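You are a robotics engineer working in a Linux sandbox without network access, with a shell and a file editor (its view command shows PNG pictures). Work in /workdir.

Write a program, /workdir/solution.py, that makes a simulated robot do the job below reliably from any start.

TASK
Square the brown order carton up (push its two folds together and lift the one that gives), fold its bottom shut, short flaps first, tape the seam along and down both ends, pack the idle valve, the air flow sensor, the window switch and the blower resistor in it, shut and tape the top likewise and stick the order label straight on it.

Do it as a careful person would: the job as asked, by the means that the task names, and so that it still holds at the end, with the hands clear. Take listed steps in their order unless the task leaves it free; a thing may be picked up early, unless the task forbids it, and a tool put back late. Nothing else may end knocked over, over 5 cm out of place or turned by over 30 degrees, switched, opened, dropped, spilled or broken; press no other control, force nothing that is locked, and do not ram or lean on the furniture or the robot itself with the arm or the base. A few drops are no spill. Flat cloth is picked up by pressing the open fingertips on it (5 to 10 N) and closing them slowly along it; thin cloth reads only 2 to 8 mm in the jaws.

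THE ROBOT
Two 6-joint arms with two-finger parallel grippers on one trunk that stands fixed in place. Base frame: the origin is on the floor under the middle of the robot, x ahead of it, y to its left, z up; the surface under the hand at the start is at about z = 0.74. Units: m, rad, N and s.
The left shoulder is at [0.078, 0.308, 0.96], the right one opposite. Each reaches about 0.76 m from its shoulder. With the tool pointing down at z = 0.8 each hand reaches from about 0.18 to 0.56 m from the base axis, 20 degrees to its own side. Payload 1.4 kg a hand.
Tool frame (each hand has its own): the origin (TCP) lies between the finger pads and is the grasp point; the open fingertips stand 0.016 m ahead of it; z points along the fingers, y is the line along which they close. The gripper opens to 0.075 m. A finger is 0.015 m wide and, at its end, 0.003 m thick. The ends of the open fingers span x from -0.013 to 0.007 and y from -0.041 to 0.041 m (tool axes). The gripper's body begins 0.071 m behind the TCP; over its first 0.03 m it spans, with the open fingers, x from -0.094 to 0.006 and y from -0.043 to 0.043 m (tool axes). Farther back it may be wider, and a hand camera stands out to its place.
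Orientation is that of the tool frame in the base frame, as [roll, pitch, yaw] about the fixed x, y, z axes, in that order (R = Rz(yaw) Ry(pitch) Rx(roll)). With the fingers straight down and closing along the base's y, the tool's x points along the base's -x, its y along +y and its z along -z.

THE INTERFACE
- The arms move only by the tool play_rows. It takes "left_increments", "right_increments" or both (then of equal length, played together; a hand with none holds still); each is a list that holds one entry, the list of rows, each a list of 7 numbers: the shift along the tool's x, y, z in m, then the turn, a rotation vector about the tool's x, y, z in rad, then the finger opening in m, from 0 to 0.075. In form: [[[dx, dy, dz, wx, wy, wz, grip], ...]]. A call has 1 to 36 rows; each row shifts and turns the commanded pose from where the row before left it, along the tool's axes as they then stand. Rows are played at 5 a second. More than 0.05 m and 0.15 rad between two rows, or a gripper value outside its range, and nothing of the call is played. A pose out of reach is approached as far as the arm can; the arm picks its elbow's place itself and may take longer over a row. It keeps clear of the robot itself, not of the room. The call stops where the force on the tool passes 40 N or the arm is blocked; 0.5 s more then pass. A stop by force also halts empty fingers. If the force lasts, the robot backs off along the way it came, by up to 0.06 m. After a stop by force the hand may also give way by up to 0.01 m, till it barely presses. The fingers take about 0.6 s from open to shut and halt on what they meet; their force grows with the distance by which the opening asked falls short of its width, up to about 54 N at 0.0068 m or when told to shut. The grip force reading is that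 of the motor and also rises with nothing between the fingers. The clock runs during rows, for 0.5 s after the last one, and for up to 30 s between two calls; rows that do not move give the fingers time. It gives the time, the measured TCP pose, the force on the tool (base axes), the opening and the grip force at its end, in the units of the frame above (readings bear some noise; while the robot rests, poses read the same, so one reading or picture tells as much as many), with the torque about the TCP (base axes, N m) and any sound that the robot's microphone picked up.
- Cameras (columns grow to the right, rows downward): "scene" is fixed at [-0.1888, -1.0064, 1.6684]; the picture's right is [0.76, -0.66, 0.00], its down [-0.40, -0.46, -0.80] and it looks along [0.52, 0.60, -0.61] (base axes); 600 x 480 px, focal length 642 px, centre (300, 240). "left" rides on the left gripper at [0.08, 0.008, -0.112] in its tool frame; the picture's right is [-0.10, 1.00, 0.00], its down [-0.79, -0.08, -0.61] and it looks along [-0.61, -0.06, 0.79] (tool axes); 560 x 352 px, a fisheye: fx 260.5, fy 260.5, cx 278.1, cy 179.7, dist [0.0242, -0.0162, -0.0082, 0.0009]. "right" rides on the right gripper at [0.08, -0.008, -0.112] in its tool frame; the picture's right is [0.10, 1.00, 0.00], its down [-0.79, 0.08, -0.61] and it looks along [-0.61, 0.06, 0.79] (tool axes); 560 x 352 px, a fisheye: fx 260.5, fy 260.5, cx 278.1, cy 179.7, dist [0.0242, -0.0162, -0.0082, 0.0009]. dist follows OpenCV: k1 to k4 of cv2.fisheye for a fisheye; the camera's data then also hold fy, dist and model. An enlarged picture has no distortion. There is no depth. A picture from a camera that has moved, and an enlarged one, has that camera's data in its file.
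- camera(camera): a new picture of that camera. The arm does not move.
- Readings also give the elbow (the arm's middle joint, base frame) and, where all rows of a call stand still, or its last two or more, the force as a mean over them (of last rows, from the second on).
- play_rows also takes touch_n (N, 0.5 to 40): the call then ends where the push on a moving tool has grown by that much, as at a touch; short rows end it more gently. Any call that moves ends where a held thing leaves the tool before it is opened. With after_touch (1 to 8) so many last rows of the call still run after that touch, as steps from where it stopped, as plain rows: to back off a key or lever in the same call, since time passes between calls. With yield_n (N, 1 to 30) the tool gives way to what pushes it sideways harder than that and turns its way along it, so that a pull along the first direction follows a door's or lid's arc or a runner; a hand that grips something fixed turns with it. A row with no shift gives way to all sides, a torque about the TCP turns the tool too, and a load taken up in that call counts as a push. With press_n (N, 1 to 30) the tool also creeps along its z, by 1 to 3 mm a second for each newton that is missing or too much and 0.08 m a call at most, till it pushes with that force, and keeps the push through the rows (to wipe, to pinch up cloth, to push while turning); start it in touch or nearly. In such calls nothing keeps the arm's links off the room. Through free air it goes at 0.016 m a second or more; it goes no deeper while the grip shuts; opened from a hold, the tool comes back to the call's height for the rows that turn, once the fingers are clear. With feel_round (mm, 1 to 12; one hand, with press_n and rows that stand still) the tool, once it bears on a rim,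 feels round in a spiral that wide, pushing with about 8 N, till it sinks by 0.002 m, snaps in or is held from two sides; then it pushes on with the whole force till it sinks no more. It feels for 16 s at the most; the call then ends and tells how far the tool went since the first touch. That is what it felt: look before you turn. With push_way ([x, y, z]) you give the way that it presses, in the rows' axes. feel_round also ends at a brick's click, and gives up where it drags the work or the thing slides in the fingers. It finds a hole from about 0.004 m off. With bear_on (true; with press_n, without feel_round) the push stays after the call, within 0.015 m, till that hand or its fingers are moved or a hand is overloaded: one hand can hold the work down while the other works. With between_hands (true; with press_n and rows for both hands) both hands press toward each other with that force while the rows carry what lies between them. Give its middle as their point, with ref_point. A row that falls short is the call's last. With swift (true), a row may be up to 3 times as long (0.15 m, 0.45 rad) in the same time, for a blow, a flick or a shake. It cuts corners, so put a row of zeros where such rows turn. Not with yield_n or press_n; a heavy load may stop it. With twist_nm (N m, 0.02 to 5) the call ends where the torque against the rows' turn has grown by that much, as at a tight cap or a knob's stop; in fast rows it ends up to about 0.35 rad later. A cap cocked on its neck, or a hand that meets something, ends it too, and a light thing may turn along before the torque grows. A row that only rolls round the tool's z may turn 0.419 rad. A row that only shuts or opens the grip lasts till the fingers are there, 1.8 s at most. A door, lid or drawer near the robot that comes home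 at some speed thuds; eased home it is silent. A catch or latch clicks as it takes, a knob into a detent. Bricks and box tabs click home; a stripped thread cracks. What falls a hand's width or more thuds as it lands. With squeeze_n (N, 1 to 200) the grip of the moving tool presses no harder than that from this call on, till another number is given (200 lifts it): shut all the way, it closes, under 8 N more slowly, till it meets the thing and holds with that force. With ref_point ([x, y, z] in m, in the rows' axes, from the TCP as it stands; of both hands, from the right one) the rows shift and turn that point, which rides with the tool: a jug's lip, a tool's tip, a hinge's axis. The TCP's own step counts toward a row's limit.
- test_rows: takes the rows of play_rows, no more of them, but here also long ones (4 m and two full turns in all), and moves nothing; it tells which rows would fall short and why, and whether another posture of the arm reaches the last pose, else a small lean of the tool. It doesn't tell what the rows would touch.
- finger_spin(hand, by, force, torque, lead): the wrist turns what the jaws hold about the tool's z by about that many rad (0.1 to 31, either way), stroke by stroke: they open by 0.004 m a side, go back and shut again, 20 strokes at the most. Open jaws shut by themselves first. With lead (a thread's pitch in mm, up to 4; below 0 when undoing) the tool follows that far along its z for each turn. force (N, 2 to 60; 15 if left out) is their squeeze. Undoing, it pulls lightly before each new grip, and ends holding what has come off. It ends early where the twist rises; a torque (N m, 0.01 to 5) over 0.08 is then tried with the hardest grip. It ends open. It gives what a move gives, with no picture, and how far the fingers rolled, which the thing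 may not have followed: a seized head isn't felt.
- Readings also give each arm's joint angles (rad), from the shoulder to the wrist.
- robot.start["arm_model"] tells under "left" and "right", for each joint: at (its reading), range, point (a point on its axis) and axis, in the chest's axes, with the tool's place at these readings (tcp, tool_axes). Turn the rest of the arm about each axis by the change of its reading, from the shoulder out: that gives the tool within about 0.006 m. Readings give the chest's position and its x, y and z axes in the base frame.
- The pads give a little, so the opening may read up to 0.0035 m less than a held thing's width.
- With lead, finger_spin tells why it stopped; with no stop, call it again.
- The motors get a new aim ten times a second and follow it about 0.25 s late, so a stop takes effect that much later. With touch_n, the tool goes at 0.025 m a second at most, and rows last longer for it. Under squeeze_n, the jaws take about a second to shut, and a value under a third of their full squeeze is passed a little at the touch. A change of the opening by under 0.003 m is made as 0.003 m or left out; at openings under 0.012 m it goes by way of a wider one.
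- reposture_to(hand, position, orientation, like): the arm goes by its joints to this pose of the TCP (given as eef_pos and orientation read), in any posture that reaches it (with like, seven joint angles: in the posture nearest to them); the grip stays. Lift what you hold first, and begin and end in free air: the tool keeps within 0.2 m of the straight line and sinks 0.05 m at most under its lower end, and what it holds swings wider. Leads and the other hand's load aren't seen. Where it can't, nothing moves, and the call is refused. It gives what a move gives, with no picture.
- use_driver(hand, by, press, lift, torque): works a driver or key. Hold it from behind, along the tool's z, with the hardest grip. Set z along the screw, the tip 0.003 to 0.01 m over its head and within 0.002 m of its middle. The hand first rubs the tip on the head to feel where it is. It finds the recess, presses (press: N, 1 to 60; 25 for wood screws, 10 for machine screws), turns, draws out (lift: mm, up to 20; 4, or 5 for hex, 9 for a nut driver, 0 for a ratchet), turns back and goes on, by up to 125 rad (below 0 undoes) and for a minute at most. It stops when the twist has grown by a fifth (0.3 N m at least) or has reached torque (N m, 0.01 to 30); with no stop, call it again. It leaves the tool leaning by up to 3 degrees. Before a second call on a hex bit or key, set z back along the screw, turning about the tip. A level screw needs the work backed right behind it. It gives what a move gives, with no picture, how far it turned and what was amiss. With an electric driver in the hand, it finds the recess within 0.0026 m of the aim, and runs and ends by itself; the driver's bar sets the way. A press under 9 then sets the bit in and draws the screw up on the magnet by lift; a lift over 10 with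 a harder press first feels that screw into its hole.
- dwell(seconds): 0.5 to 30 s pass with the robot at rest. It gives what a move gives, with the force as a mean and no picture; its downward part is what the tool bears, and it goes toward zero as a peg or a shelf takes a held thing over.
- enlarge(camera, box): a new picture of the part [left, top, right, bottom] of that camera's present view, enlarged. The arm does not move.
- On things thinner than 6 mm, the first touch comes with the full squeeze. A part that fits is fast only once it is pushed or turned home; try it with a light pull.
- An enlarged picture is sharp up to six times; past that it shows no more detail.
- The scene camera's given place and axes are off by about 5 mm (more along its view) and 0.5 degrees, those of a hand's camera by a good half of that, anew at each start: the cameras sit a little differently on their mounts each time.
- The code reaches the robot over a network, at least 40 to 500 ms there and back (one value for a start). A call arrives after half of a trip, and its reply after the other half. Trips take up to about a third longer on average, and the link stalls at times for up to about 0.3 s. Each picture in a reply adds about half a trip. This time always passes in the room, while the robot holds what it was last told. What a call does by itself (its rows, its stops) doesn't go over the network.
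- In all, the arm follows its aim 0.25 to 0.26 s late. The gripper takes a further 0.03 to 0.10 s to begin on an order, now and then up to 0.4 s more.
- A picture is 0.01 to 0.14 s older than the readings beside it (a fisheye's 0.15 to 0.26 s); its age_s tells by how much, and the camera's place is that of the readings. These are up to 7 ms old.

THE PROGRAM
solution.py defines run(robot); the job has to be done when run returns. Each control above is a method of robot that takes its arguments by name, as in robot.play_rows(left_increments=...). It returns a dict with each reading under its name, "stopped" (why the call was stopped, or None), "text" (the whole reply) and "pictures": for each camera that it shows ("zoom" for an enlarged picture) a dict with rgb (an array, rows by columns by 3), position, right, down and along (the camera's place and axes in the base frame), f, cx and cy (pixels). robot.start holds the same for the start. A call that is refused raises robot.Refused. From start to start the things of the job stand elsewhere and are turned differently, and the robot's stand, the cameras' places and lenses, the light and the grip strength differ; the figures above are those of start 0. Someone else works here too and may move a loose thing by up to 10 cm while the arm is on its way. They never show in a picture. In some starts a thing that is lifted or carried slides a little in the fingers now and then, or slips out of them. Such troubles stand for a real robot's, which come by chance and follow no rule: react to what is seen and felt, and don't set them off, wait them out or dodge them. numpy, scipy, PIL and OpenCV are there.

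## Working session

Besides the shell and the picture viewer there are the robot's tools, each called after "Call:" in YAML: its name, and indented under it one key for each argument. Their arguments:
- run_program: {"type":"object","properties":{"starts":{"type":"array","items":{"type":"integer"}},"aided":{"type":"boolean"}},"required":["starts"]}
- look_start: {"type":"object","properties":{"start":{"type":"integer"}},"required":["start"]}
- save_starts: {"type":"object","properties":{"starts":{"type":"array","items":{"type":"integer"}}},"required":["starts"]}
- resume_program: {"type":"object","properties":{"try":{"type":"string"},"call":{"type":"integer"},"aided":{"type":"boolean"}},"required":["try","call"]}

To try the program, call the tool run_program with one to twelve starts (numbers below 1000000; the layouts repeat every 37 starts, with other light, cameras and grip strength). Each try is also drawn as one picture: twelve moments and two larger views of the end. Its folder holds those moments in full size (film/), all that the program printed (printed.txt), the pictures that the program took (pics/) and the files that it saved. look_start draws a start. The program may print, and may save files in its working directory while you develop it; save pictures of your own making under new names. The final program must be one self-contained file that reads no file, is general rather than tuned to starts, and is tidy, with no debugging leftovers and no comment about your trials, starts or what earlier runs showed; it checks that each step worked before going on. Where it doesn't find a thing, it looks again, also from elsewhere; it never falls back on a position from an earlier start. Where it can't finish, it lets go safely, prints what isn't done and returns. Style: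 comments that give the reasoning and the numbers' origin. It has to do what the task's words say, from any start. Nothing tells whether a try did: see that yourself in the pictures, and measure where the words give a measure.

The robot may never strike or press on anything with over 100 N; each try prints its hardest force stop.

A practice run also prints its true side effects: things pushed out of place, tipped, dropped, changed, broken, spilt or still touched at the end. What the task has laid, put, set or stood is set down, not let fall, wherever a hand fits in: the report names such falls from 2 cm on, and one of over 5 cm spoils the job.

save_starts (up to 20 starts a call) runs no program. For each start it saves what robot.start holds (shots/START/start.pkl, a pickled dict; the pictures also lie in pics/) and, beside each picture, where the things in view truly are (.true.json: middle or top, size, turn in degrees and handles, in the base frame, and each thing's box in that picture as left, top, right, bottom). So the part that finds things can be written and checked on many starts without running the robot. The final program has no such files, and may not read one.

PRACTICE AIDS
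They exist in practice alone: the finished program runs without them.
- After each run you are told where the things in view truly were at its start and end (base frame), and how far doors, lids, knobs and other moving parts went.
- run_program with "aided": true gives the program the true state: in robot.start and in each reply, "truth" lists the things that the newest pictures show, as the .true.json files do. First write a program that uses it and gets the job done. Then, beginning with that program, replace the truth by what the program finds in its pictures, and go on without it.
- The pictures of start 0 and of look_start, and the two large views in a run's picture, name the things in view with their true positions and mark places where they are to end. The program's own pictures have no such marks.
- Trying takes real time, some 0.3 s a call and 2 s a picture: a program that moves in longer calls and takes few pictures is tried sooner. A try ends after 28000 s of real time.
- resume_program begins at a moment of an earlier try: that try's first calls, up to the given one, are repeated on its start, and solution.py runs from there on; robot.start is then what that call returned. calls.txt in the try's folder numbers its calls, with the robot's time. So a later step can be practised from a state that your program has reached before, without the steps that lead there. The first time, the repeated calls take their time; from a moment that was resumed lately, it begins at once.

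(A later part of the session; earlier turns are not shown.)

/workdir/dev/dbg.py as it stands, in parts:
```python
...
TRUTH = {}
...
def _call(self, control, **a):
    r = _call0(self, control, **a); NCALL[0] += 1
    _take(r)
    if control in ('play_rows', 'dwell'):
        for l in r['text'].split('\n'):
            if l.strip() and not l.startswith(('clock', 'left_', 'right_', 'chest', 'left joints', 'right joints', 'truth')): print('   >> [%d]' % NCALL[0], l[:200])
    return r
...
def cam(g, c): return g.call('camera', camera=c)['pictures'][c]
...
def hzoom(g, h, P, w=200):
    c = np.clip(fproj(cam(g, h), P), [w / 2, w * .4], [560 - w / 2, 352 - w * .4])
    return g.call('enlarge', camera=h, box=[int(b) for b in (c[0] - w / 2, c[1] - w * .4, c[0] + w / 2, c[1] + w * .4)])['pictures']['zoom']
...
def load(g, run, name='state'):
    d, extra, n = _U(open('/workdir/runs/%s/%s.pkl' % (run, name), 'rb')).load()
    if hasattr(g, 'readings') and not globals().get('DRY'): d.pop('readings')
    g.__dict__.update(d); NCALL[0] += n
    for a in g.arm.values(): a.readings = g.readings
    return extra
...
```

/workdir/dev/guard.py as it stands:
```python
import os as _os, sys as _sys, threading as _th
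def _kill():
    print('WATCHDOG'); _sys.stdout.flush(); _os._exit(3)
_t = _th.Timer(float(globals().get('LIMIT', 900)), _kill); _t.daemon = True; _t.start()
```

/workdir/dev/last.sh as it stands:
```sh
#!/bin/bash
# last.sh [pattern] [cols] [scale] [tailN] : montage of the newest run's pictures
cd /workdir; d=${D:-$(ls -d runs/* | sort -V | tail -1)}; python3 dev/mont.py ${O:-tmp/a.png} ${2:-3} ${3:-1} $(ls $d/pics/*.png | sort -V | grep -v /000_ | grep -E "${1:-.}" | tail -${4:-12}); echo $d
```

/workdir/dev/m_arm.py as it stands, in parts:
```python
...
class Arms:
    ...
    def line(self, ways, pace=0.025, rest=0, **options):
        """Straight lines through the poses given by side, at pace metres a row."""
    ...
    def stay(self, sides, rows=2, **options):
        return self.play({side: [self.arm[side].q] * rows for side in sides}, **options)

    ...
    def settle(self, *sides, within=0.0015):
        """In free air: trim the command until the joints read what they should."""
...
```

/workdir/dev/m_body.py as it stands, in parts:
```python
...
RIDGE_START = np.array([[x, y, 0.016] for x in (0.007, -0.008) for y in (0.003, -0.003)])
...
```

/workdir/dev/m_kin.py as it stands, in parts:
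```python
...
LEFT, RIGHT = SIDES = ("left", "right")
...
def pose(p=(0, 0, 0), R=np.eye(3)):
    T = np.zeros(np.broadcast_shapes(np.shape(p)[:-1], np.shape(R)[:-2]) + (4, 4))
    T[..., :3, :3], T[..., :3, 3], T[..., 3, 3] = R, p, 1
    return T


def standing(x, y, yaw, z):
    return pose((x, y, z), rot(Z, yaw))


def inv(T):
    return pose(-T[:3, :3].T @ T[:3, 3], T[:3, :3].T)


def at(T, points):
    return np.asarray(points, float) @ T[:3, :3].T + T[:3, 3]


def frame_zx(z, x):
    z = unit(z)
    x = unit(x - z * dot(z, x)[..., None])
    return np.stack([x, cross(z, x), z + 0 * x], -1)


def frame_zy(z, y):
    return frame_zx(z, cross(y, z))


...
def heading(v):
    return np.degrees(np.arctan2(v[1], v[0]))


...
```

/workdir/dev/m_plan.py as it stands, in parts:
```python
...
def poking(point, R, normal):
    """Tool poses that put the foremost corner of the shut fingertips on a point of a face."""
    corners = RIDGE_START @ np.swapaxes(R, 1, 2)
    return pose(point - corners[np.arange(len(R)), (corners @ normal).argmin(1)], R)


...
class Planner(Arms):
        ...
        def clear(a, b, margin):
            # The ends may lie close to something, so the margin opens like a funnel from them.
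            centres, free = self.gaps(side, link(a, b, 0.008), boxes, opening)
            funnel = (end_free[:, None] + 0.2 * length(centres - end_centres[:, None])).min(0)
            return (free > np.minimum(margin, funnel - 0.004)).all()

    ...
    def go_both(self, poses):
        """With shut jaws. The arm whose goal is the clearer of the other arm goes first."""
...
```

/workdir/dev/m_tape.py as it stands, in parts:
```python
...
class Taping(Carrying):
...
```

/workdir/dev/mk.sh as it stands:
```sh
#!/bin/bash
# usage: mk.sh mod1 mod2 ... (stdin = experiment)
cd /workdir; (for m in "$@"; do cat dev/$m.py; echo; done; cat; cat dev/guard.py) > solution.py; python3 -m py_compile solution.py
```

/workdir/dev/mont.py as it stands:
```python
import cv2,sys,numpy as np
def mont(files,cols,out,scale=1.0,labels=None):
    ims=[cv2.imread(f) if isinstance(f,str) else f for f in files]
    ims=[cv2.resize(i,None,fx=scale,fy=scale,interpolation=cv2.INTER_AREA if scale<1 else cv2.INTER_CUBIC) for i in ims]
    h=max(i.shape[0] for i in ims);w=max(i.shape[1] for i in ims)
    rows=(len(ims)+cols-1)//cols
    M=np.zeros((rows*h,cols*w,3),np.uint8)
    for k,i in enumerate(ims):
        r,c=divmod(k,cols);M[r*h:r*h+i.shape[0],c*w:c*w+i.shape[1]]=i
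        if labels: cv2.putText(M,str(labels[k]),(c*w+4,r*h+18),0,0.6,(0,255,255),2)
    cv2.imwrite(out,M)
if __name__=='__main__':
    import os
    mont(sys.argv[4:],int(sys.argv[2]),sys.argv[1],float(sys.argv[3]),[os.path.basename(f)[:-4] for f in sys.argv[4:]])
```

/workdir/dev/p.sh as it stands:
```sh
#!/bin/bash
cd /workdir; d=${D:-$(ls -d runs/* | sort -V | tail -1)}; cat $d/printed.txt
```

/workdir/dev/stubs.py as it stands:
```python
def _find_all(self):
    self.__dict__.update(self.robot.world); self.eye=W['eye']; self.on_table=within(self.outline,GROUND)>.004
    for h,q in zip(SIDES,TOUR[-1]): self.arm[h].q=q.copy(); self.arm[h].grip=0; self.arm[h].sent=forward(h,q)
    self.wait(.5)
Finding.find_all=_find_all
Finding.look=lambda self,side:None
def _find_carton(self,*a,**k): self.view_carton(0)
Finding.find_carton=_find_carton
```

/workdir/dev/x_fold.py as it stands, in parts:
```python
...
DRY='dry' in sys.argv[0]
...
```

View /workdir/tmp/a.png

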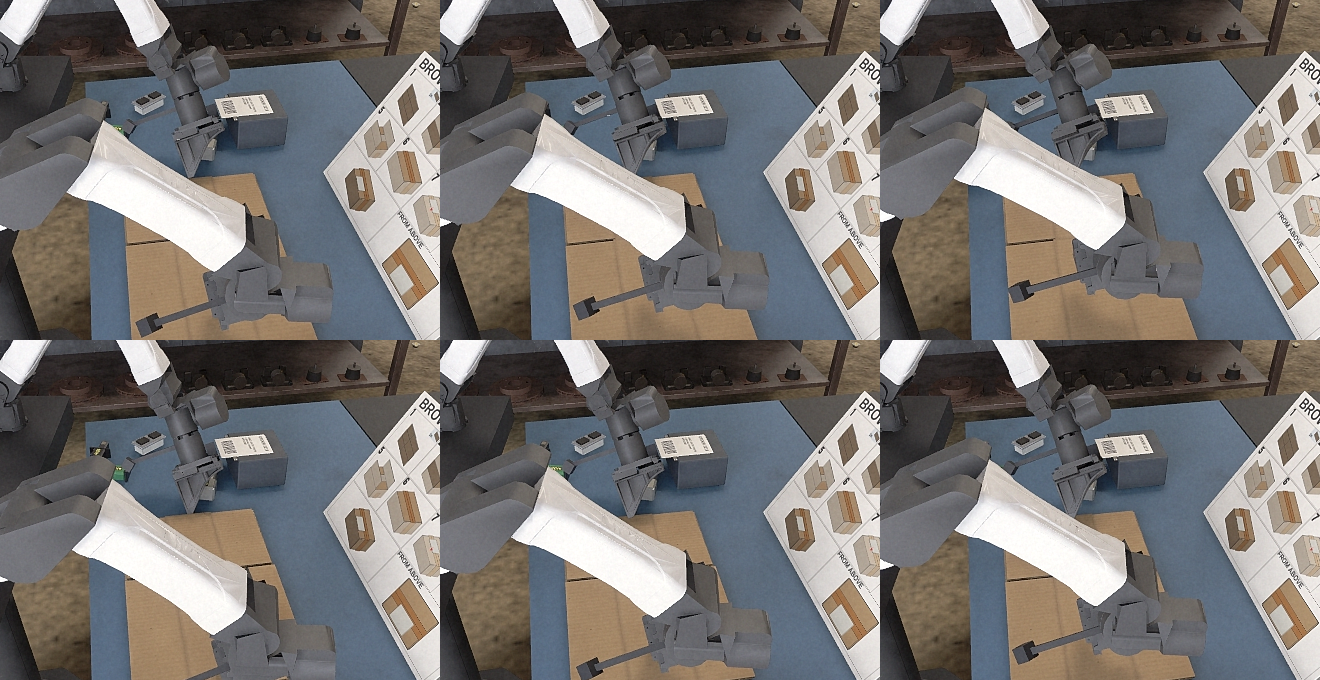

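```bash
cd /workdir && cat > tmp/run.py <<'E'
def run(robot):
    g=Taping(robot); load(g,'052_start12','found'); flat0=flat=g.flat
    def att(inward,tilt,aside,blade):
        z=inward*np.tan(np.radians(tilt))*X+np.tan(np.radians(aside))*Y-Z
        return flat[:3,:3]@(frame_zx(z,inward*X) if blade else frame_zy(z,-X))
    def P(x,z,R): return poking(at(flat,(x,0,z)),R[None],Z)[0]
    def tp(h): c=at(inv(flat)@g.arm[h].tool,RIDGE_START); return (c[c[:,2].argmin()]*1000).round(1)
    def lw():
        for c in ('scene','left','right'):
            TRUTH.clear(); cam(g,c)
            for k in ('left wall','right wall','back wall'):
                if k in TRUTH: return min(TRUTH[k]['now'],180-TRUTH[k]['now'])
        return 0
    def true():
        if DRY: return pose()
        cam(g,'scene'); a,b=(np.array(TRUTH[k+' bottom flap']['pivot']) for k in ('left','back')); return standing(*a[:2],heading(b-a),0)
    T0=true(); first=1
    for l,r in (((30,15,0),(35,0,1)),((30,15,0),(25,0,1)),((45,10,0),(35,0,1)),((15,10,0),(35,0,1)),((30,15,0),(30,15,0)),((30,15,0),(10,15,0)),((45,10,0),(10,15,0)),((45,10,0),(50,15,0))):
        flat=flat0@inv(T0)@true() if not first else flat0; u=flat[:3,0]
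        RL,RR=att(1,*l),att(-1,*r)
        g.go_both({LEFT:P(-.133,.025,RL),RIGHT:P(.315,.025,RR)}); first=0; g.settle(*SIDES)
        g.line({LEFT:P(-.131,0,RL),RIGHT:P(.312,0,RR)},pace=.006,push={LEFT:-2*Z})
        g.line({RIGHT:P(.298,0,RR),LEFT:P(-.129,0,RL)},pace=.003); print(l,r,tp(LEFT),tp(RIGHT),end=' :')
        for f in (6,10,14,18,22,26):
            g.stay(SIDES,3,push={RIGHT:-f*u,LEFT:f*.7*u-(2+.15*f)*Z})
            g.line({RIGHT:P(.298,.02*(f>6),RR)},pace=.005,rest=3); a=lw()
            print(' | %d: %.0f (%.0f %.0f, %.0f %.0f)'%(f,a,*tp(LEFT)[::2],*tp(RIGHT)[::2]),end='')
            if f==10: hzoom(g,RIGHT,g.arm[RIGHT].tip,100)
            if a>6 or tp(RIGHT)[0]<250: break
        print()
        g.line({RIGHT:P(.298,.003,RR),LEFT:g.arm[LEFT].aim},pace=.005,push={RIGHT:-2*u,LEFT:0*u}); g.line({RIGHT:P(.315,.003,RR),LEFT:P(-.134,.003,RL)},pace=.005,push={RIGHT:0*u})
E
dev/mk.sh $(cat dev/mods) < tmp/run.py && python3 dev/dry.py 12
```

```text
12:  => FAILED the right arm cannot reach in go_both>go (sim 292 cpu 1)
```

```bash
cd /workdir && sed -i 's/(50,15,0)/(42,25,0)/' tmp/run.py && dev/mk.sh $(cat dev/mods) < tmp/run.py && python3 dev/dry.py 12
```

```text
12:  => ok (sim 327 cpu 2)
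```

Call:
resume_program:
  try: "052_start12"
  call: 22
  aided: true

```text
start 12: the program crashed; ended at 96 s after 50 calls; force stops 0; side effects: wj tape gun is still touched; picture: runs/054_start12/film.png
truly, at the start (base frame, m): idle valve middle [0.483, 0.214, 0.759], turned 80.0 degrees; brown order carton inside top [0.418, 0.004, 0.829], turned -80.0 degrees; air flow sensor middle [0.234, 0.353, 0.754], turned 81.0 degrees; window switch middle [0.346, 0.389, 0.756], turned 45.0 degrees; blower resistor middle [0.275, 0.27, 0.756], turned 174.0 degrees; order label middle [0.566, 0.279, 0.816], turned -80.0 degrees; brown order carton front bottom flap middle [0.37, -0.005, 0.743], turned to 0.0 degrees (shut 90.0, open 0.0); brown order carton left bottom flap middle [0.367, 0.03, 0.749], turned to 0.0 degrees (shut 90.0, open 0.0); brown order carton back bottom flap middle [0.4, -0.172, 0.752], turned to 0.0 degrees (shut 90.0, open 0.0); brown order carton left wall middle [0.456, 0.046, 0.749], turned to 2.0 degrees (shut 90.0, open 0.0); brown order carton right bottom flap middle [0.41, -0.206, 0.746], turned to -0.0 degrees (shut 90.0, open 0.0); brown order carton back wall middle [0.492, -0.155, 0.752], turned to 178.0 degrees (shut 90.0, open 0.0); brown order carton right wall middle [0.498, -0.19, 0.746], turned to 2.0 degrees (shut 90.0, open 0.0); brown order carton left top flap middle [0.544, 0.062, 0.749], turned to 0.0 degrees (shut 90.0, open 0.0); brown order carton front top flap middle [0.554, 0.028, 0.743], turned to 0.0 degrees (shut 90.0, open 0.0); label feeder middle [0.592, 0.284, 0.778], turned -80.0 degrees
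truly, at the end (base frame, m): brown order carton middle [0.47, -0.034, 0.743], turned -80.0 degrees; idle valve middle [0.483, 0.214, 0.759], turned 80.0 degrees; brown order carton inside top [0.426, -0.041, 0.829], turned -80.0 degrees; air flow sensor middle [0.234, 0.353, 0.754], turned 81.0 degrees; window switch middle [0.346, 0.389, 0.756], turned 45.0 degrees; blower resistor middle [0.275, 0.27, 0.756], turned 174.0 degrees; order label middle [0.566, 0.279, 0.816], turned -80.0 degrees; brown order carton left wall middle [0.464, 0.001, 0.749], turned to 2.0 degrees (shut 90.0, open 0.0); brown order carton back wall middle [0.499, -0.201, 0.752], turned to 178.0 degrees (shut 90.0, open 0.0); red tape gun middle [0.57, -0.452, 0.77], turned 19.0 degrees; brown order carton right bottom flap middle [0.416, -0.251, 0.746], turned to -0.0 degrees (shut 90.0, open 0.0); brown order carton left top flap middle [0.553, 0.016, 0.749], turned to 0.0 degrees (shut 90.0, open 0.0); brown order carton left bottom flap middle [0.376, -0.014, 0.749], turned to 0.0 degrees (shut 90.0, open 0.0); brown order carton back top flap middle [0.592, -0.185, 0.752], turned to 0.0 degrees (shut 90.0, open 0.0); brown order carton back bottom flap middle [0.407, -0.217, 0.752], turned to 0.0 degrees (shut 90.0, open 0.0); brown order carton front top flap middle [0.563, -0.018, 0.743], turned to 0.0 degrees (shut 90.0, open 0.0)
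truly, parts that move: brown order carton front bottom flap turns from 90 (shut) to 0 (open) degrees: 0 at the start, 0 to 0 on the way, 0 at the end; brown order carton left bottom flap turns from 90 (shut) to 0 (open) degrees: 0 at the start, 0 to 0 on the way, 0 at the end; brown order carton back bottom flap turns from 90 (shut) to 0 (open) degrees: 0 at the start, 0 to 0 on the way, 0 at the end; brown order carton left wall turns from 90 (shut) to 0 (open) degrees: 2 at the start, 2 to 2 on the way, 2 at the end; brown order carton right bottom flap turns from 90 (shut) to 0 (open) degrees: -0 at the start, -0 to -0 on the way, -0 at the end; brown order carton back wall turns from 90 (shut) to 0 (open) degrees: 178 at the start, 178 to 178 on the way, 178 at the end; brown order carton right wall turns from 90 (shut) to 0 (open) degrees: 2 at the start, 2 to 2 on the way, 2 at the end; brown order carton left top flap turns from 90 (shut) to 0 (open) degrees: 0 at the start, 0 to 0 on the way, 0 at the end
(30, 15, 0) (35, 0, 1) [-136.7   -6.7   -0.8] [309.3  -6.2  44.9] : | 6: 2 (-135 -0, 296 47) | 10: 2 (-121 0, 280 52) | 14: 2 (-102 4, 255 61) | 18: 2 (-95 7, 238 66)
(30, 15, 0) (25, 0, 1) [-134.2   -2.1   -0.7] [305.4  -4.1  27.4] : | 6: 2 (-133 -0, 292 28) | 10: 2 (-111 4, 290 30) | 14: 2 (-96 11, 263 40) | 18: 2 (-84 16, 241 50)
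Traceback (most recent call last):
  File "solution.py", line 1542, in run
    g.go_both({LEFT:P(-.133,.025,RL),RIGHT:P(.315,.025,RR)}); first=0; g.settle(*SIDES)
    ~~~~~~~~~^^^^^^^^^^^^^^^^^^^^^^^^^^^^^^^^^^^^^^^^^^^^^^^
  File "solution.py", line 549, in go_both
    self.go(side, poses[side], 0)
    ~~~~~~~^^^^^^^^^^^^^^^^^^^^^^
  File "solution.py", line 535, in go
    raise Failed("the %s arm cannot reach" % side)
<run_path>.Failed: the right arm cannot reach
```

```bash
cd /workdir && python3 - <<'E'
s=open('tmp/run.py').read()
s=s[:s.index("    T0=true()")]+'''    T0=true(); first=1
    for l,r,h in (((30,15,0),(30,10,0),6),((30,15,0),(30,10,0),3),((45,10,0),(40,15,0),5),((45,10,0),(30,10,0),0),((30,15,0),(10,10,0),2),((15,15,0),(30,10,0),6),((20,15,0),(20,10,0),2)):
        flat=flat0@inv(T0)@true() if not first else flat0; u=flat[:3,0]
        RL,RR=att(1,*l),att(-1,*r)
        g.go_both({LEFT:P(-.133,.025,RL),RIGHT:P(.305,.025,RR)}); first=0; g.settle(*SIDES)
        g.line({LEFT:P(-.131,0,RL),RIGHT:P(.305,h/1000,RR)},pace=.006,push={LEFT:-1*Z}); z=h/1000
        for x in (.302,.299,.297,.295,.293):
            z+=.5*(h+1.5-tp(RIGHT)[2])/1000
            g.line({RIGHT:P(x,z,RR),LEFT:P(-.127,0,RL)},pace=.003,rest=1)
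        print(l,r,tp(LEFT),tp(RIGHT),end=' :')
        for f in (6,10,13,16,20,25):
            g.stay(SIDES,3,push={RIGHT:-f*u,LEFT:f*.7*u-(1+.2*f)*Z})
            g.line({RIGHT:P(.293,z+.012*(f>6),RR)},pace=.004,rest=3); a=lw()
            print(' | %d: %.0f (%.0f %.0f, %.0f %.0f)'%(f,a,*tp(LEFT)[::2],*tp(RIGHT)[::2]),end='')
            if f==10: hzoom(g,RIGHT,g.arm[RIGHT].tip,80);hzoom(g,LEFT,g.arm[LEFT].tip,80)
            if a>6 or tp(RIGHT)[0]-tp(LEFT)[0]<385: break
        print()
        g.line({RIGHT:P(.293,.006,RR),LEFT:g.arm[LEFT].aim},pace=.005,push={RIGHT:-2*u,LEFT:0*u}); g.line({RIGHT:P(.308,.006,RR),LEFT:P(-.134,.003,RL)},pace=.005,push={RIGHT:0*u})
'''
open('tmp/run.py','w').write(s)
E
dev/mk.sh $(cat dev/mods) < tmp/run.py && python3 dev/dry.py 12
```

```text
12:  => ok (sim 315 cpu 1)
```

Call:
resume_program:
  try: "052_start12"
  call: 22
  aided: true

```text
start 12: the program crashed; ended at 70 s after 28 calls; force stops 0; side effects: none; picture: runs/055_start12/film.png
truly, at the start (base frame, m): idle valve middle [0.483, 0.214, 0.759], turned 80.0 degrees; brown order carton inside top [0.418, 0.004, 0.829], turned -80.0 degrees; air flow sensor middle [0.234, 0.353, 0.754], turned 81.0 degrees; window switch middle [0.346, 0.389, 0.756], turned 45.0 degrees; blower resistor middle [0.275, 0.27, 0.756], turned 174.0 degrees; order label middle [0.566, 0.279, 0.816], turned -80.0 degrees; brown order carton front bottom flap middle [0.37, -0.005, 0.743], turned to 0.0 degrees (shut 90.0, open 0.0); brown order carton left bottom flap middle [0.367, 0.03, 0.749], turned to 0.0 degrees (shut 90.0, open 0.0); brown order carton back bottom flap middle [0.4, -0.172, 0.752], turned to 0.0 degrees (shut 90.0, open 0.0); brown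 order carton left wall middle [0.456, 0.046, 0.749], turned to 2.0 degrees (shut 90.0, open 0.0); brown order carton right bottom flap middle [0.41, -0.206, 0.746], turned to -0.0 degrees (shut 90.0, open 0.0); brown order carton back wall middle [0.492, -0.155, 0.752], turned to 178.0 degrees (shut 90.0, open 0.0); brown order carton right wall middle [0.498, -0.19, 0.746], turned to 2.0 degrees (shut 90.0, open 0.0); brown order carton left top flap middle [0.544, 0.062, 0.749], turned to 0.0 degrees (shut 90.0, open 0.0); brown order carton front top flap middle [0.554, 0.028, 0.743], turned to 0.0 degrees (shut 90.0, open 0.0); label feeder middle [0.592, 0.284, 0.778], turned -80.0 degrees
truly, at the end (base frame, m): brown order carton middle [0.461, 0.019, 0.743], turned -80.0 degrees; idle valve middle [0.483, 0.214, 0.759], turned 80.0 degrees; brown order carton inside top [0.417, 0.011, 0.829], turned -80.0 degrees; air flow sensor middle [0.234, 0.353, 0.754], turned 81.0 degrees; window switch middle [0.346, 0.389, 0.756], turned 45.0 degrees; blower resistor middle [0.275, 0.27, 0.756], turned 174.0 degrees; order label middle [0.566, 0.279, 0.816], turned -80.0 degrees; brown order carton left wall middle [0.455, 0.054, 0.749], turned to 2.0 degrees (shut 90.0, open 0.0); brown order carton right wall middle [0.496, -0.183, 0.746], turned to 2.0 degrees (shut 90.0, open 0.0); red tape gun middle [0.554, -0.42, 0.77], turned 20.0 degrees; brown order carton left bottom flap middle [0.366, 0.038, 0.749], turned to 0.0 degrees (shut 90.0, open 0.0); brown order carton left top flap middle [0.543, 0.069, 0.749], turned to 0.0 degrees (shut 90.0, open 0.0); brown order carton right bottom flap middle [0.408, -0.199, 0.746], turned to -0.0 degrees (shut 90.0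, open 0.0); brown order carton back wall middle [0.49, -0.148, 0.752], turned to 178.0 degrees (shut 90.0, open 0.0); brown order carton front bottom flap middle [0.368, 0.003, 0.743], turned to -0.0 degrees (shut 90.0, open 0.0); brown order carton front top flap middle [0.553, 0.035, 0.743], turned to -0.0 degrees (shut 90.0, open 0.0)
truly, parts that move: brown order carton front bottom flap turns from 90 (shut) to 0 (open) degrees: 0 at the start, 0 to 0 on the way, -0 at the end; brown order carton left bottom flap turns from 90 (shut) to 0 (open) degrees: 0 at the start, 0 to 0 on the way, 0 at the end; brown order carton back bottom flap turns from 90 (shut) to 0 (open) degrees: 0 at the start, 0 to 0 on the way, 0 at the end; brown order carton left wall turns from 90 (shut) to 0 (open) degrees: 2 at the start, 2 to 6.9 on the way, 2 at the end; brown order carton right bottom flap turns from 90 (shut) to 0 (open) degrees: -0 at the start, -0 to -0 on the way, -0 at the end; brown order carton back wall turns from 90 (shut) to 0 (open) degrees: 178 at the start, 173.1 to 178 on the way, 178 at the end; brown order carton right wall turns from 90 (shut) to 0 (open) degrees: 2 at the start, 2 to 6.9 on the way, 2 at the end; brown order carton left top flap turns from 90 (shut) to 0 (open) degrees: 0 at the start, 0 to 0 on the way, 0 at the end
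(30, 15, 0) (30, 10, 0) [-132.4   -6.2   -0.2] [293.1  -2.    8.2] : | 6: 2 (-131 -0, 284 9) | 10: 4 (-130 0, 281 24) | 13: 7 (-130 0, 279 25)
Traceback (most recent call last):
  File "solution.py", line 1540, in run
    flat=flat0@inv(T0)@true() if not first else flat0; u=flat[:3,0]
                       ~~~~^^
  File "solution.py", line 1537, in true
    cam(g,'scene'); a,b=(np.array(TRUTH[k+' bottom flap']['pivot']) for k in ('left','back')); return standing(*a[:2],heading(b-a),0)
                    ^^^
  File "solution.py", line 1537, in <genexpr>
    cam(g,'scene'); a,b=(np.array(TRUTH[k+' bottom flap']['pivot']) for k in ('left','back')); return standing(*a[:2],heading(b-a),0)
                                  ~~~~~^^^^^^^^^^^^^^^^^^
KeyError: 'back bottom flap'
```

```bash
cd /workdir && dev/last.sh zoom 4 .6 8
```

```text
runs/055_start12
```

View /workdir/tmp/a.png

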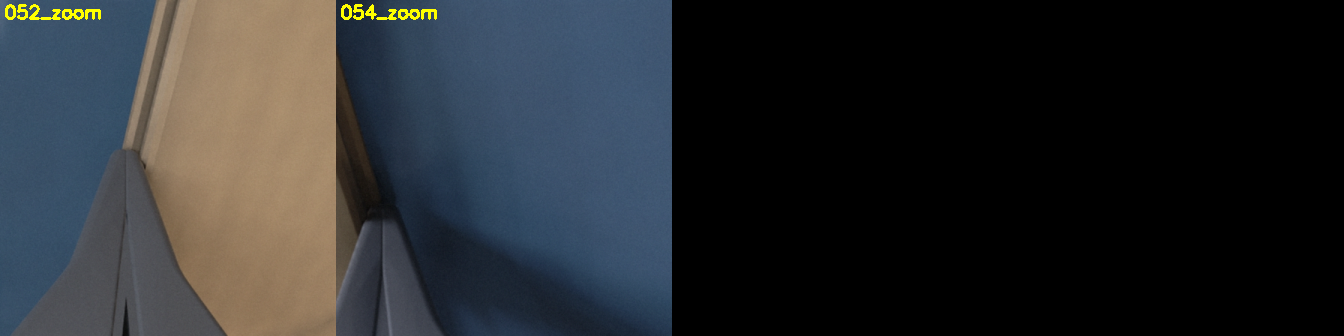

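```bash
cd /workdir && python3 - <<'E'
s=open('tmp/run.py').read()
a=s.index("        cam(g,'scene'); a,b="); b=s.index("    T0=true()")
s=s[:a]+"        cam(g,'scene'); t=TRUTH['inside']; return standing(*t['top'][:2],t['yaw'],0)@pose(.0445*Y)\n"+s[b:]
s=s.replace("((30,15,0),(30,10,0),6),((30,15,0),(30,10,0),3),((45,10,0),(40,15,0),5),((45,10,0),(30,10,0),0),((30,15,0),(10,10,0),2),((15,15,0),(30,10,0),6),((20,15,0),(20,10,0),2)",
"((30,15,0),(30,10,0),3.5),((45,10,0),(30,10,0),0),((30,15,0),(10,10,0),2),((45,15,0),(15,10,0),1),((12,15,0),(30,10,0),6),((30,35,0),(30,35,0),4),((30,35,0),(30,35,0),7),((45,10,0),(40,15,0),5),((30,15,0),(30,10,0),8.5)")
s=s.replace("            if f==10: hzoom(g,RIGHT,g.arm[RIGHT].tip,80);hzoom(g,LEFT,g.arm[LEFT].tip,80)\n","")
open('tmp/run.py','w').write(s)
E
dev/mk.sh $(cat dev/mods) < tmp/run.py && python3 dev/dry.py 12
```

```text
12:  => ok (sim 398 cpu 1)
```

Call:
resume_program:
  try: "052_start12"
  call: 22
  aided: true

```text
start 12: the program ran to its end; ended at 316 s after 258 calls; force stops 1, the hardest at 40 N; side effects: wj label is still touched; picture: runs/056_start12/film.png
truly, at the start (base frame, m): idle valve middle [0.483, 0.214, 0.759], turned 80.0 degrees; brown order carton inside top [0.418, 0.004, 0.829], turned -80.0 degrees; air flow sensor middle [0.234, 0.353, 0.754], turned 81.0 degrees; window switch middle [0.346, 0.389, 0.756], turned 45.0 degrees; blower resistor middle [0.275, 0.27, 0.756], turned 174.0 degrees; order label middle [0.566, 0.279, 0.816], turned -80.0 degrees; brown order carton front bottom flap middle [0.37, -0.005, 0.743], turned to 0.0 degrees (shut 90.0, open 0.0); brown order carton left bottom flap middle [0.367, 0.03, 0.749], turned to 0.0 degrees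 (shut 90.0, open 0.0); brown order carton back bottom flap middle [0.4, -0.172, 0.752], turned to 0.0 degrees (shut 90.0, open 0.0); brown order carton left wall middle [0.456, 0.046, 0.749], turned to 2.0 degrees (shut 90.0, open 0.0); brown order carton right bottom flap middle [0.41, -0.206, 0.746], turned to -0.0 degrees (shut 90.0, open 0.0); brown order carton back wall middle [0.492, -0.155, 0.752], turned to 178.0 degrees (shut 90.0, open 0.0); brown order carton right wall middle [0.498, -0.19, 0.746], turned to 2.0 degrees (shut 90.0, open 0.0); brown order carton left top flap middle [0.544, 0.062, 0.749], turned to 0.0 degrees (shut 90.0, open 0.0); brown order carton front top flap middle [0.554, 0.028, 0.743], turned to 0.0 degrees (shut 90.0, open 0.0); label feeder middle [0.592, 0.284, 0.778], turned -80.0 degrees
truly, at the end (base frame, m): brown order carton middle [0.415, 0.128, 0.743], turned -103.0 degrees; idle valve middle [0.497, 0.268, 0.759], turned 77.0 degrees; brown order carton inside top [0.372, 0.138, 0.829], turned -103.0 degrees; air flow sensor middle [0.234, 0.353, 0.754], turned 81.0 degrees; window switch middle [0.346, 0.389, 0.756], turned 45.0 degrees; blower resistor middle [0.274, 0.285, 0.756], turned -164.0 degrees; order label middle [0.568, 0.279, 0.817], turned -79.0 degrees; brown order carton left wall middle [0.423, 0.162, 0.749], turned to 2.0 degrees (shut 90.0, open 0.0); brown order carton left bottom flap middle [0.336, 0.182, 0.749], turned to 0.1 degrees (shut 90.0, open 0.0); brown order carton left top flap middle [0.511, 0.142, 0.749], turned to 0.2 degrees (shut 90.0, open 0.0); brown order carton right top flap middle [0.457, -0.092, 0.746], turned to 0.0 degrees (shut 90.0, open 0.0); brown order carton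 right wall middle [0.369, -0.072, 0.746], turned to 2.0 degrees (shut 90.0, open 0.0); brown order carton front bottom flap middle [0.324, 0.149, 0.743], turned to 0.1 degrees (shut 90.0, open 0.0); brown order carton front top flap middle [0.507, 0.107, 0.743], turned to 0.0 degrees (shut 90.0, open 0.0); brown order carton back wall middle [0.377, -0.038, 0.752], turned to 178.0 degrees (shut 90.0, open 0.0); brown order carton back top flap middle [0.469, -0.059, 0.752], turned to 0.0 degrees (shut 90.0, open 0.0)
truly, parts that move: brown order carton front bottom flap turns from 90 (shut) to 0 (open) degrees: 0 at the start, 0 to 0.1 on the way, 0.1 at the end; brown order carton left bottom flap turns from 90 (shut) to 0 (open) degrees: 0 at the start, 0 to 0.1 on the way, 0.1 at the end; brown order carton back bottom flap turns from 90 (shut) to 0 (open) degrees: 0 at the start, 0 to 0 on the way, 0 at the end; brown order carton left wall turns from 90 (shut) to 0 (open) degrees: 2 at the start, 2 to 8.8 on the way, 2 at the end; brown order carton right bottom flap turns from 90 (shut) to 0 (open) degrees: -0 at the start, -0 to -0 on the way, 0 at the end; brown order carton back wall turns from 90 (shut) to 0 (open) degrees: 178 at the start, 171.2 to 178 on the way, 178 at the end; brown order carton right wall turns from 90 (shut) to 0 (open) degrees: 2 at the start, 2 to 6.7 on the way, 2 at the end; brown order carton left top flap turns from 90 (shut) to 0 (open) degrees: 0 at the start, 0 to 0.5 on the way, 0.2 at the end
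 1, the hardest at 40 N
   >> [228] stops so far: 1, the hardest at 40 N
   >> [229] stops so far: 1, the hardest at 40 N
   >> [230] stops so far: 1, the hardest at 40 N
   >> [231] stops so far: 1, the hardest at 40 N
   >> [232] stops so far: 1, the hardest at 40 N
   >> [233] stops so far: 1, the hardest at 40 N
   >> [234] stops so far: 1, the hardest at 40 N
   >> [235] stops so far: 1, the hardest at 40 N
   >> [236] stops so far: 1, the hardest at 40 N
   >> [237] stops so far: 1, the hardest at 40 N
(45, 10, 0) (40, 15, 0) [-149.6   12.3   29.5] [294.    2.2   7.5] :   >> [238] stops so far: 1, the hardest at 40 N
   >> [239] stops so far: 1, the hardest at 40 N
 | 6: 2 (-147 30, 281 12)   >> [241] stops so far: 1, the hardest at 40 N
   >> [242] stops so far: 1, the hardest at 40 N
 | 10: 2 (-138 31, 264 31)   >> [244] stops so far: 1, the hardest at 40 N
   >> [245] stops so far: 1, the hardest at 40 N
 | 13: 2 (-132 31, 255 39)   >> [247] stops so far: 1, the hardest at 40 N
   >> [248] stops so far: 1, the hardest at 40 N
 | 16: 2 (-123 32, 246 46)
   >> [250] stops so far: 1, the hardest at 40 N
   >> [251] stops so far: 1, the hardest at 40 N
   >> [253] stops so far: 1, the hardest at 40 N
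   >> [254] stops so far: 1, the hardest at 40 N
   >> [255] stops so far: 1, the hardest at 40 N
   >> [256] stops so far: 1, the hardest at 40 N
   >> [257] stops so far: 1, the hardest at 40 N
   >> [258] stops so far: 1, the hardest at 40 N
   >> [259] stops so far: 1, the hardest at 40 N
   >> [260] stops so far: 1, the hardest at 40 N
   >> [261] stops so far: 1, the hardest at 40 N
   >> [262] stops so far: 1, the hardest at 40 N
   >> [263] stops so far: 1, the hardest at 40 N
(30, 15, 0) (30, 10, 0) [-148.7    3.8   10.2] [293.3  -1.    9.6] :   >> [264] stops so far: 1, the hardest at 40 N
   >> [265] stops so far: 1, the hardest at 40 N
 | 6: 2 (-145 10, 286 11)   >> [267] stops so far: 1, the hardest at 40 N
   >> [268] stops so far: 1, the hardest at 40 N
 | 10: 2 (-129 11, 283 24)   >> [270] stops so far: 1, the hardest at 40 N
   >> [271] stops so far: 1, the hardest at 40 N
 | 13: 2 (-119 11, 281 25)   >> [273] stops so far: 1, the hardest at 40 N
   >> [274] stops so far: 1, the hardest at 40 N
 | 16: 2 (-107 11, 278 27)   >> [276] stops so far: 1, the hardest at 40 N
   >> [277] stops so far: 1, the hardest at 40 N
 | 20: 2 (-97 11, 274 29)
   >> [279] stops so far: 1, the hardest at 40 N
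   >> [280] stops so far: 1, the hardest at 40 N
```

```bash
cd /workdir && sed -i "s/'right joints', 'truth'))/'right joints', 'truth', 'stops so far'))/" dev/dbg.py; dev/p.sh | head -9 | cut -c1-300
```

```text
(30, 15, 0) (30, 10, 0) [-132.6   -6.4   -0.2] [293.2  -2.2   5. ] : | 6: 2 (-131 0, 284 6) | 10: 2 (-130 0, 282 17) | 13: 2 (-130 0, 280 20) | 16: 2 (-129 1, 279 20) | 20: 2 (-128 1, 277 23) | 25: 9 (-128 1, 274 27)
(45, 10, 0) (30, 10, 0) [-133.1   -3.    22.2] [302.4   1.3   1.8] : | 6: 2 (-130 24, 269 8) | 10: 2 (-129 24, 239 21)
(30, 15, 0) (10, 10, 0) [-147.3  -29.2   -0.8] [293.9   0.3   3.6] : | 6: 2 (-146 -1, 271 6) | 10: 2 (-145 -1, 268 19) | 13: 2 (-144 -1, 268 19) | 16: 2 (-144 -1, 267 19) | 20: 2 (-143 -0, 264 21) | 25: 2 (-142 -0, 262 24)
(45, 15, 0) (15, 10, 0) [-131.7    1.5   16.8] [296.5   1.6   2.2] : | 6: 2 (-129 18, 290 2) | 10: 2 (-128 18, 283 11) | 13: 2 (-123 19, 280 11) | 16: 2 (-117 20, 277 13) | 20: 2 (-106 21, 271 15)
(12, 15, 0) (30, 10, 0) [-132.4   -6.3   -0.1] [293.   -0.3   8.2] : | 6: 2 (-131 -0, 289 8) | 10: 2 (-128 0, 285 18) | 13: 5 (-127 -0, 283 19) | 16: 6 (-126 0, 282 22) | 20: 6 (-125 0, 281 22) | 25: 7 (-124 0, 278 25)
(30, 35, 0) (30, 35, 0) [-131.9   -6.7    0.1] [294.6   0.6   9. ] : | 6: 2 (-130 0, 286 8) | 10: 2 (-129 0, 283 14) | 13: 2 (-128 0, 282 14) | 16: 2 (-128 0, 281 14) | 20: 2 (-127 0, 280 14) | 25: 2 (-126 0, 278 13)
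(30, 35, 0) (30, 35, 0) [-134.5   -2.2    0. ] [294.8  -0.7   4.9] : | 6: 2 (-133 0, 291 5) | 10: 2 (-132 -0, 286 13) | 13: 2 (-131 -0, 283 12)   >> [219] stops so far: 1, the hardest at 40 N
   >> [219] stopped in row 2 (left hand): the force on the tool passed its limit at 40 N (the readings are from after the stop); the commanded pose is now the measured one
 | 16: 2 (-128 3, 289 8)   >> [221] stops so far: 1, the hardest at 40 N
```

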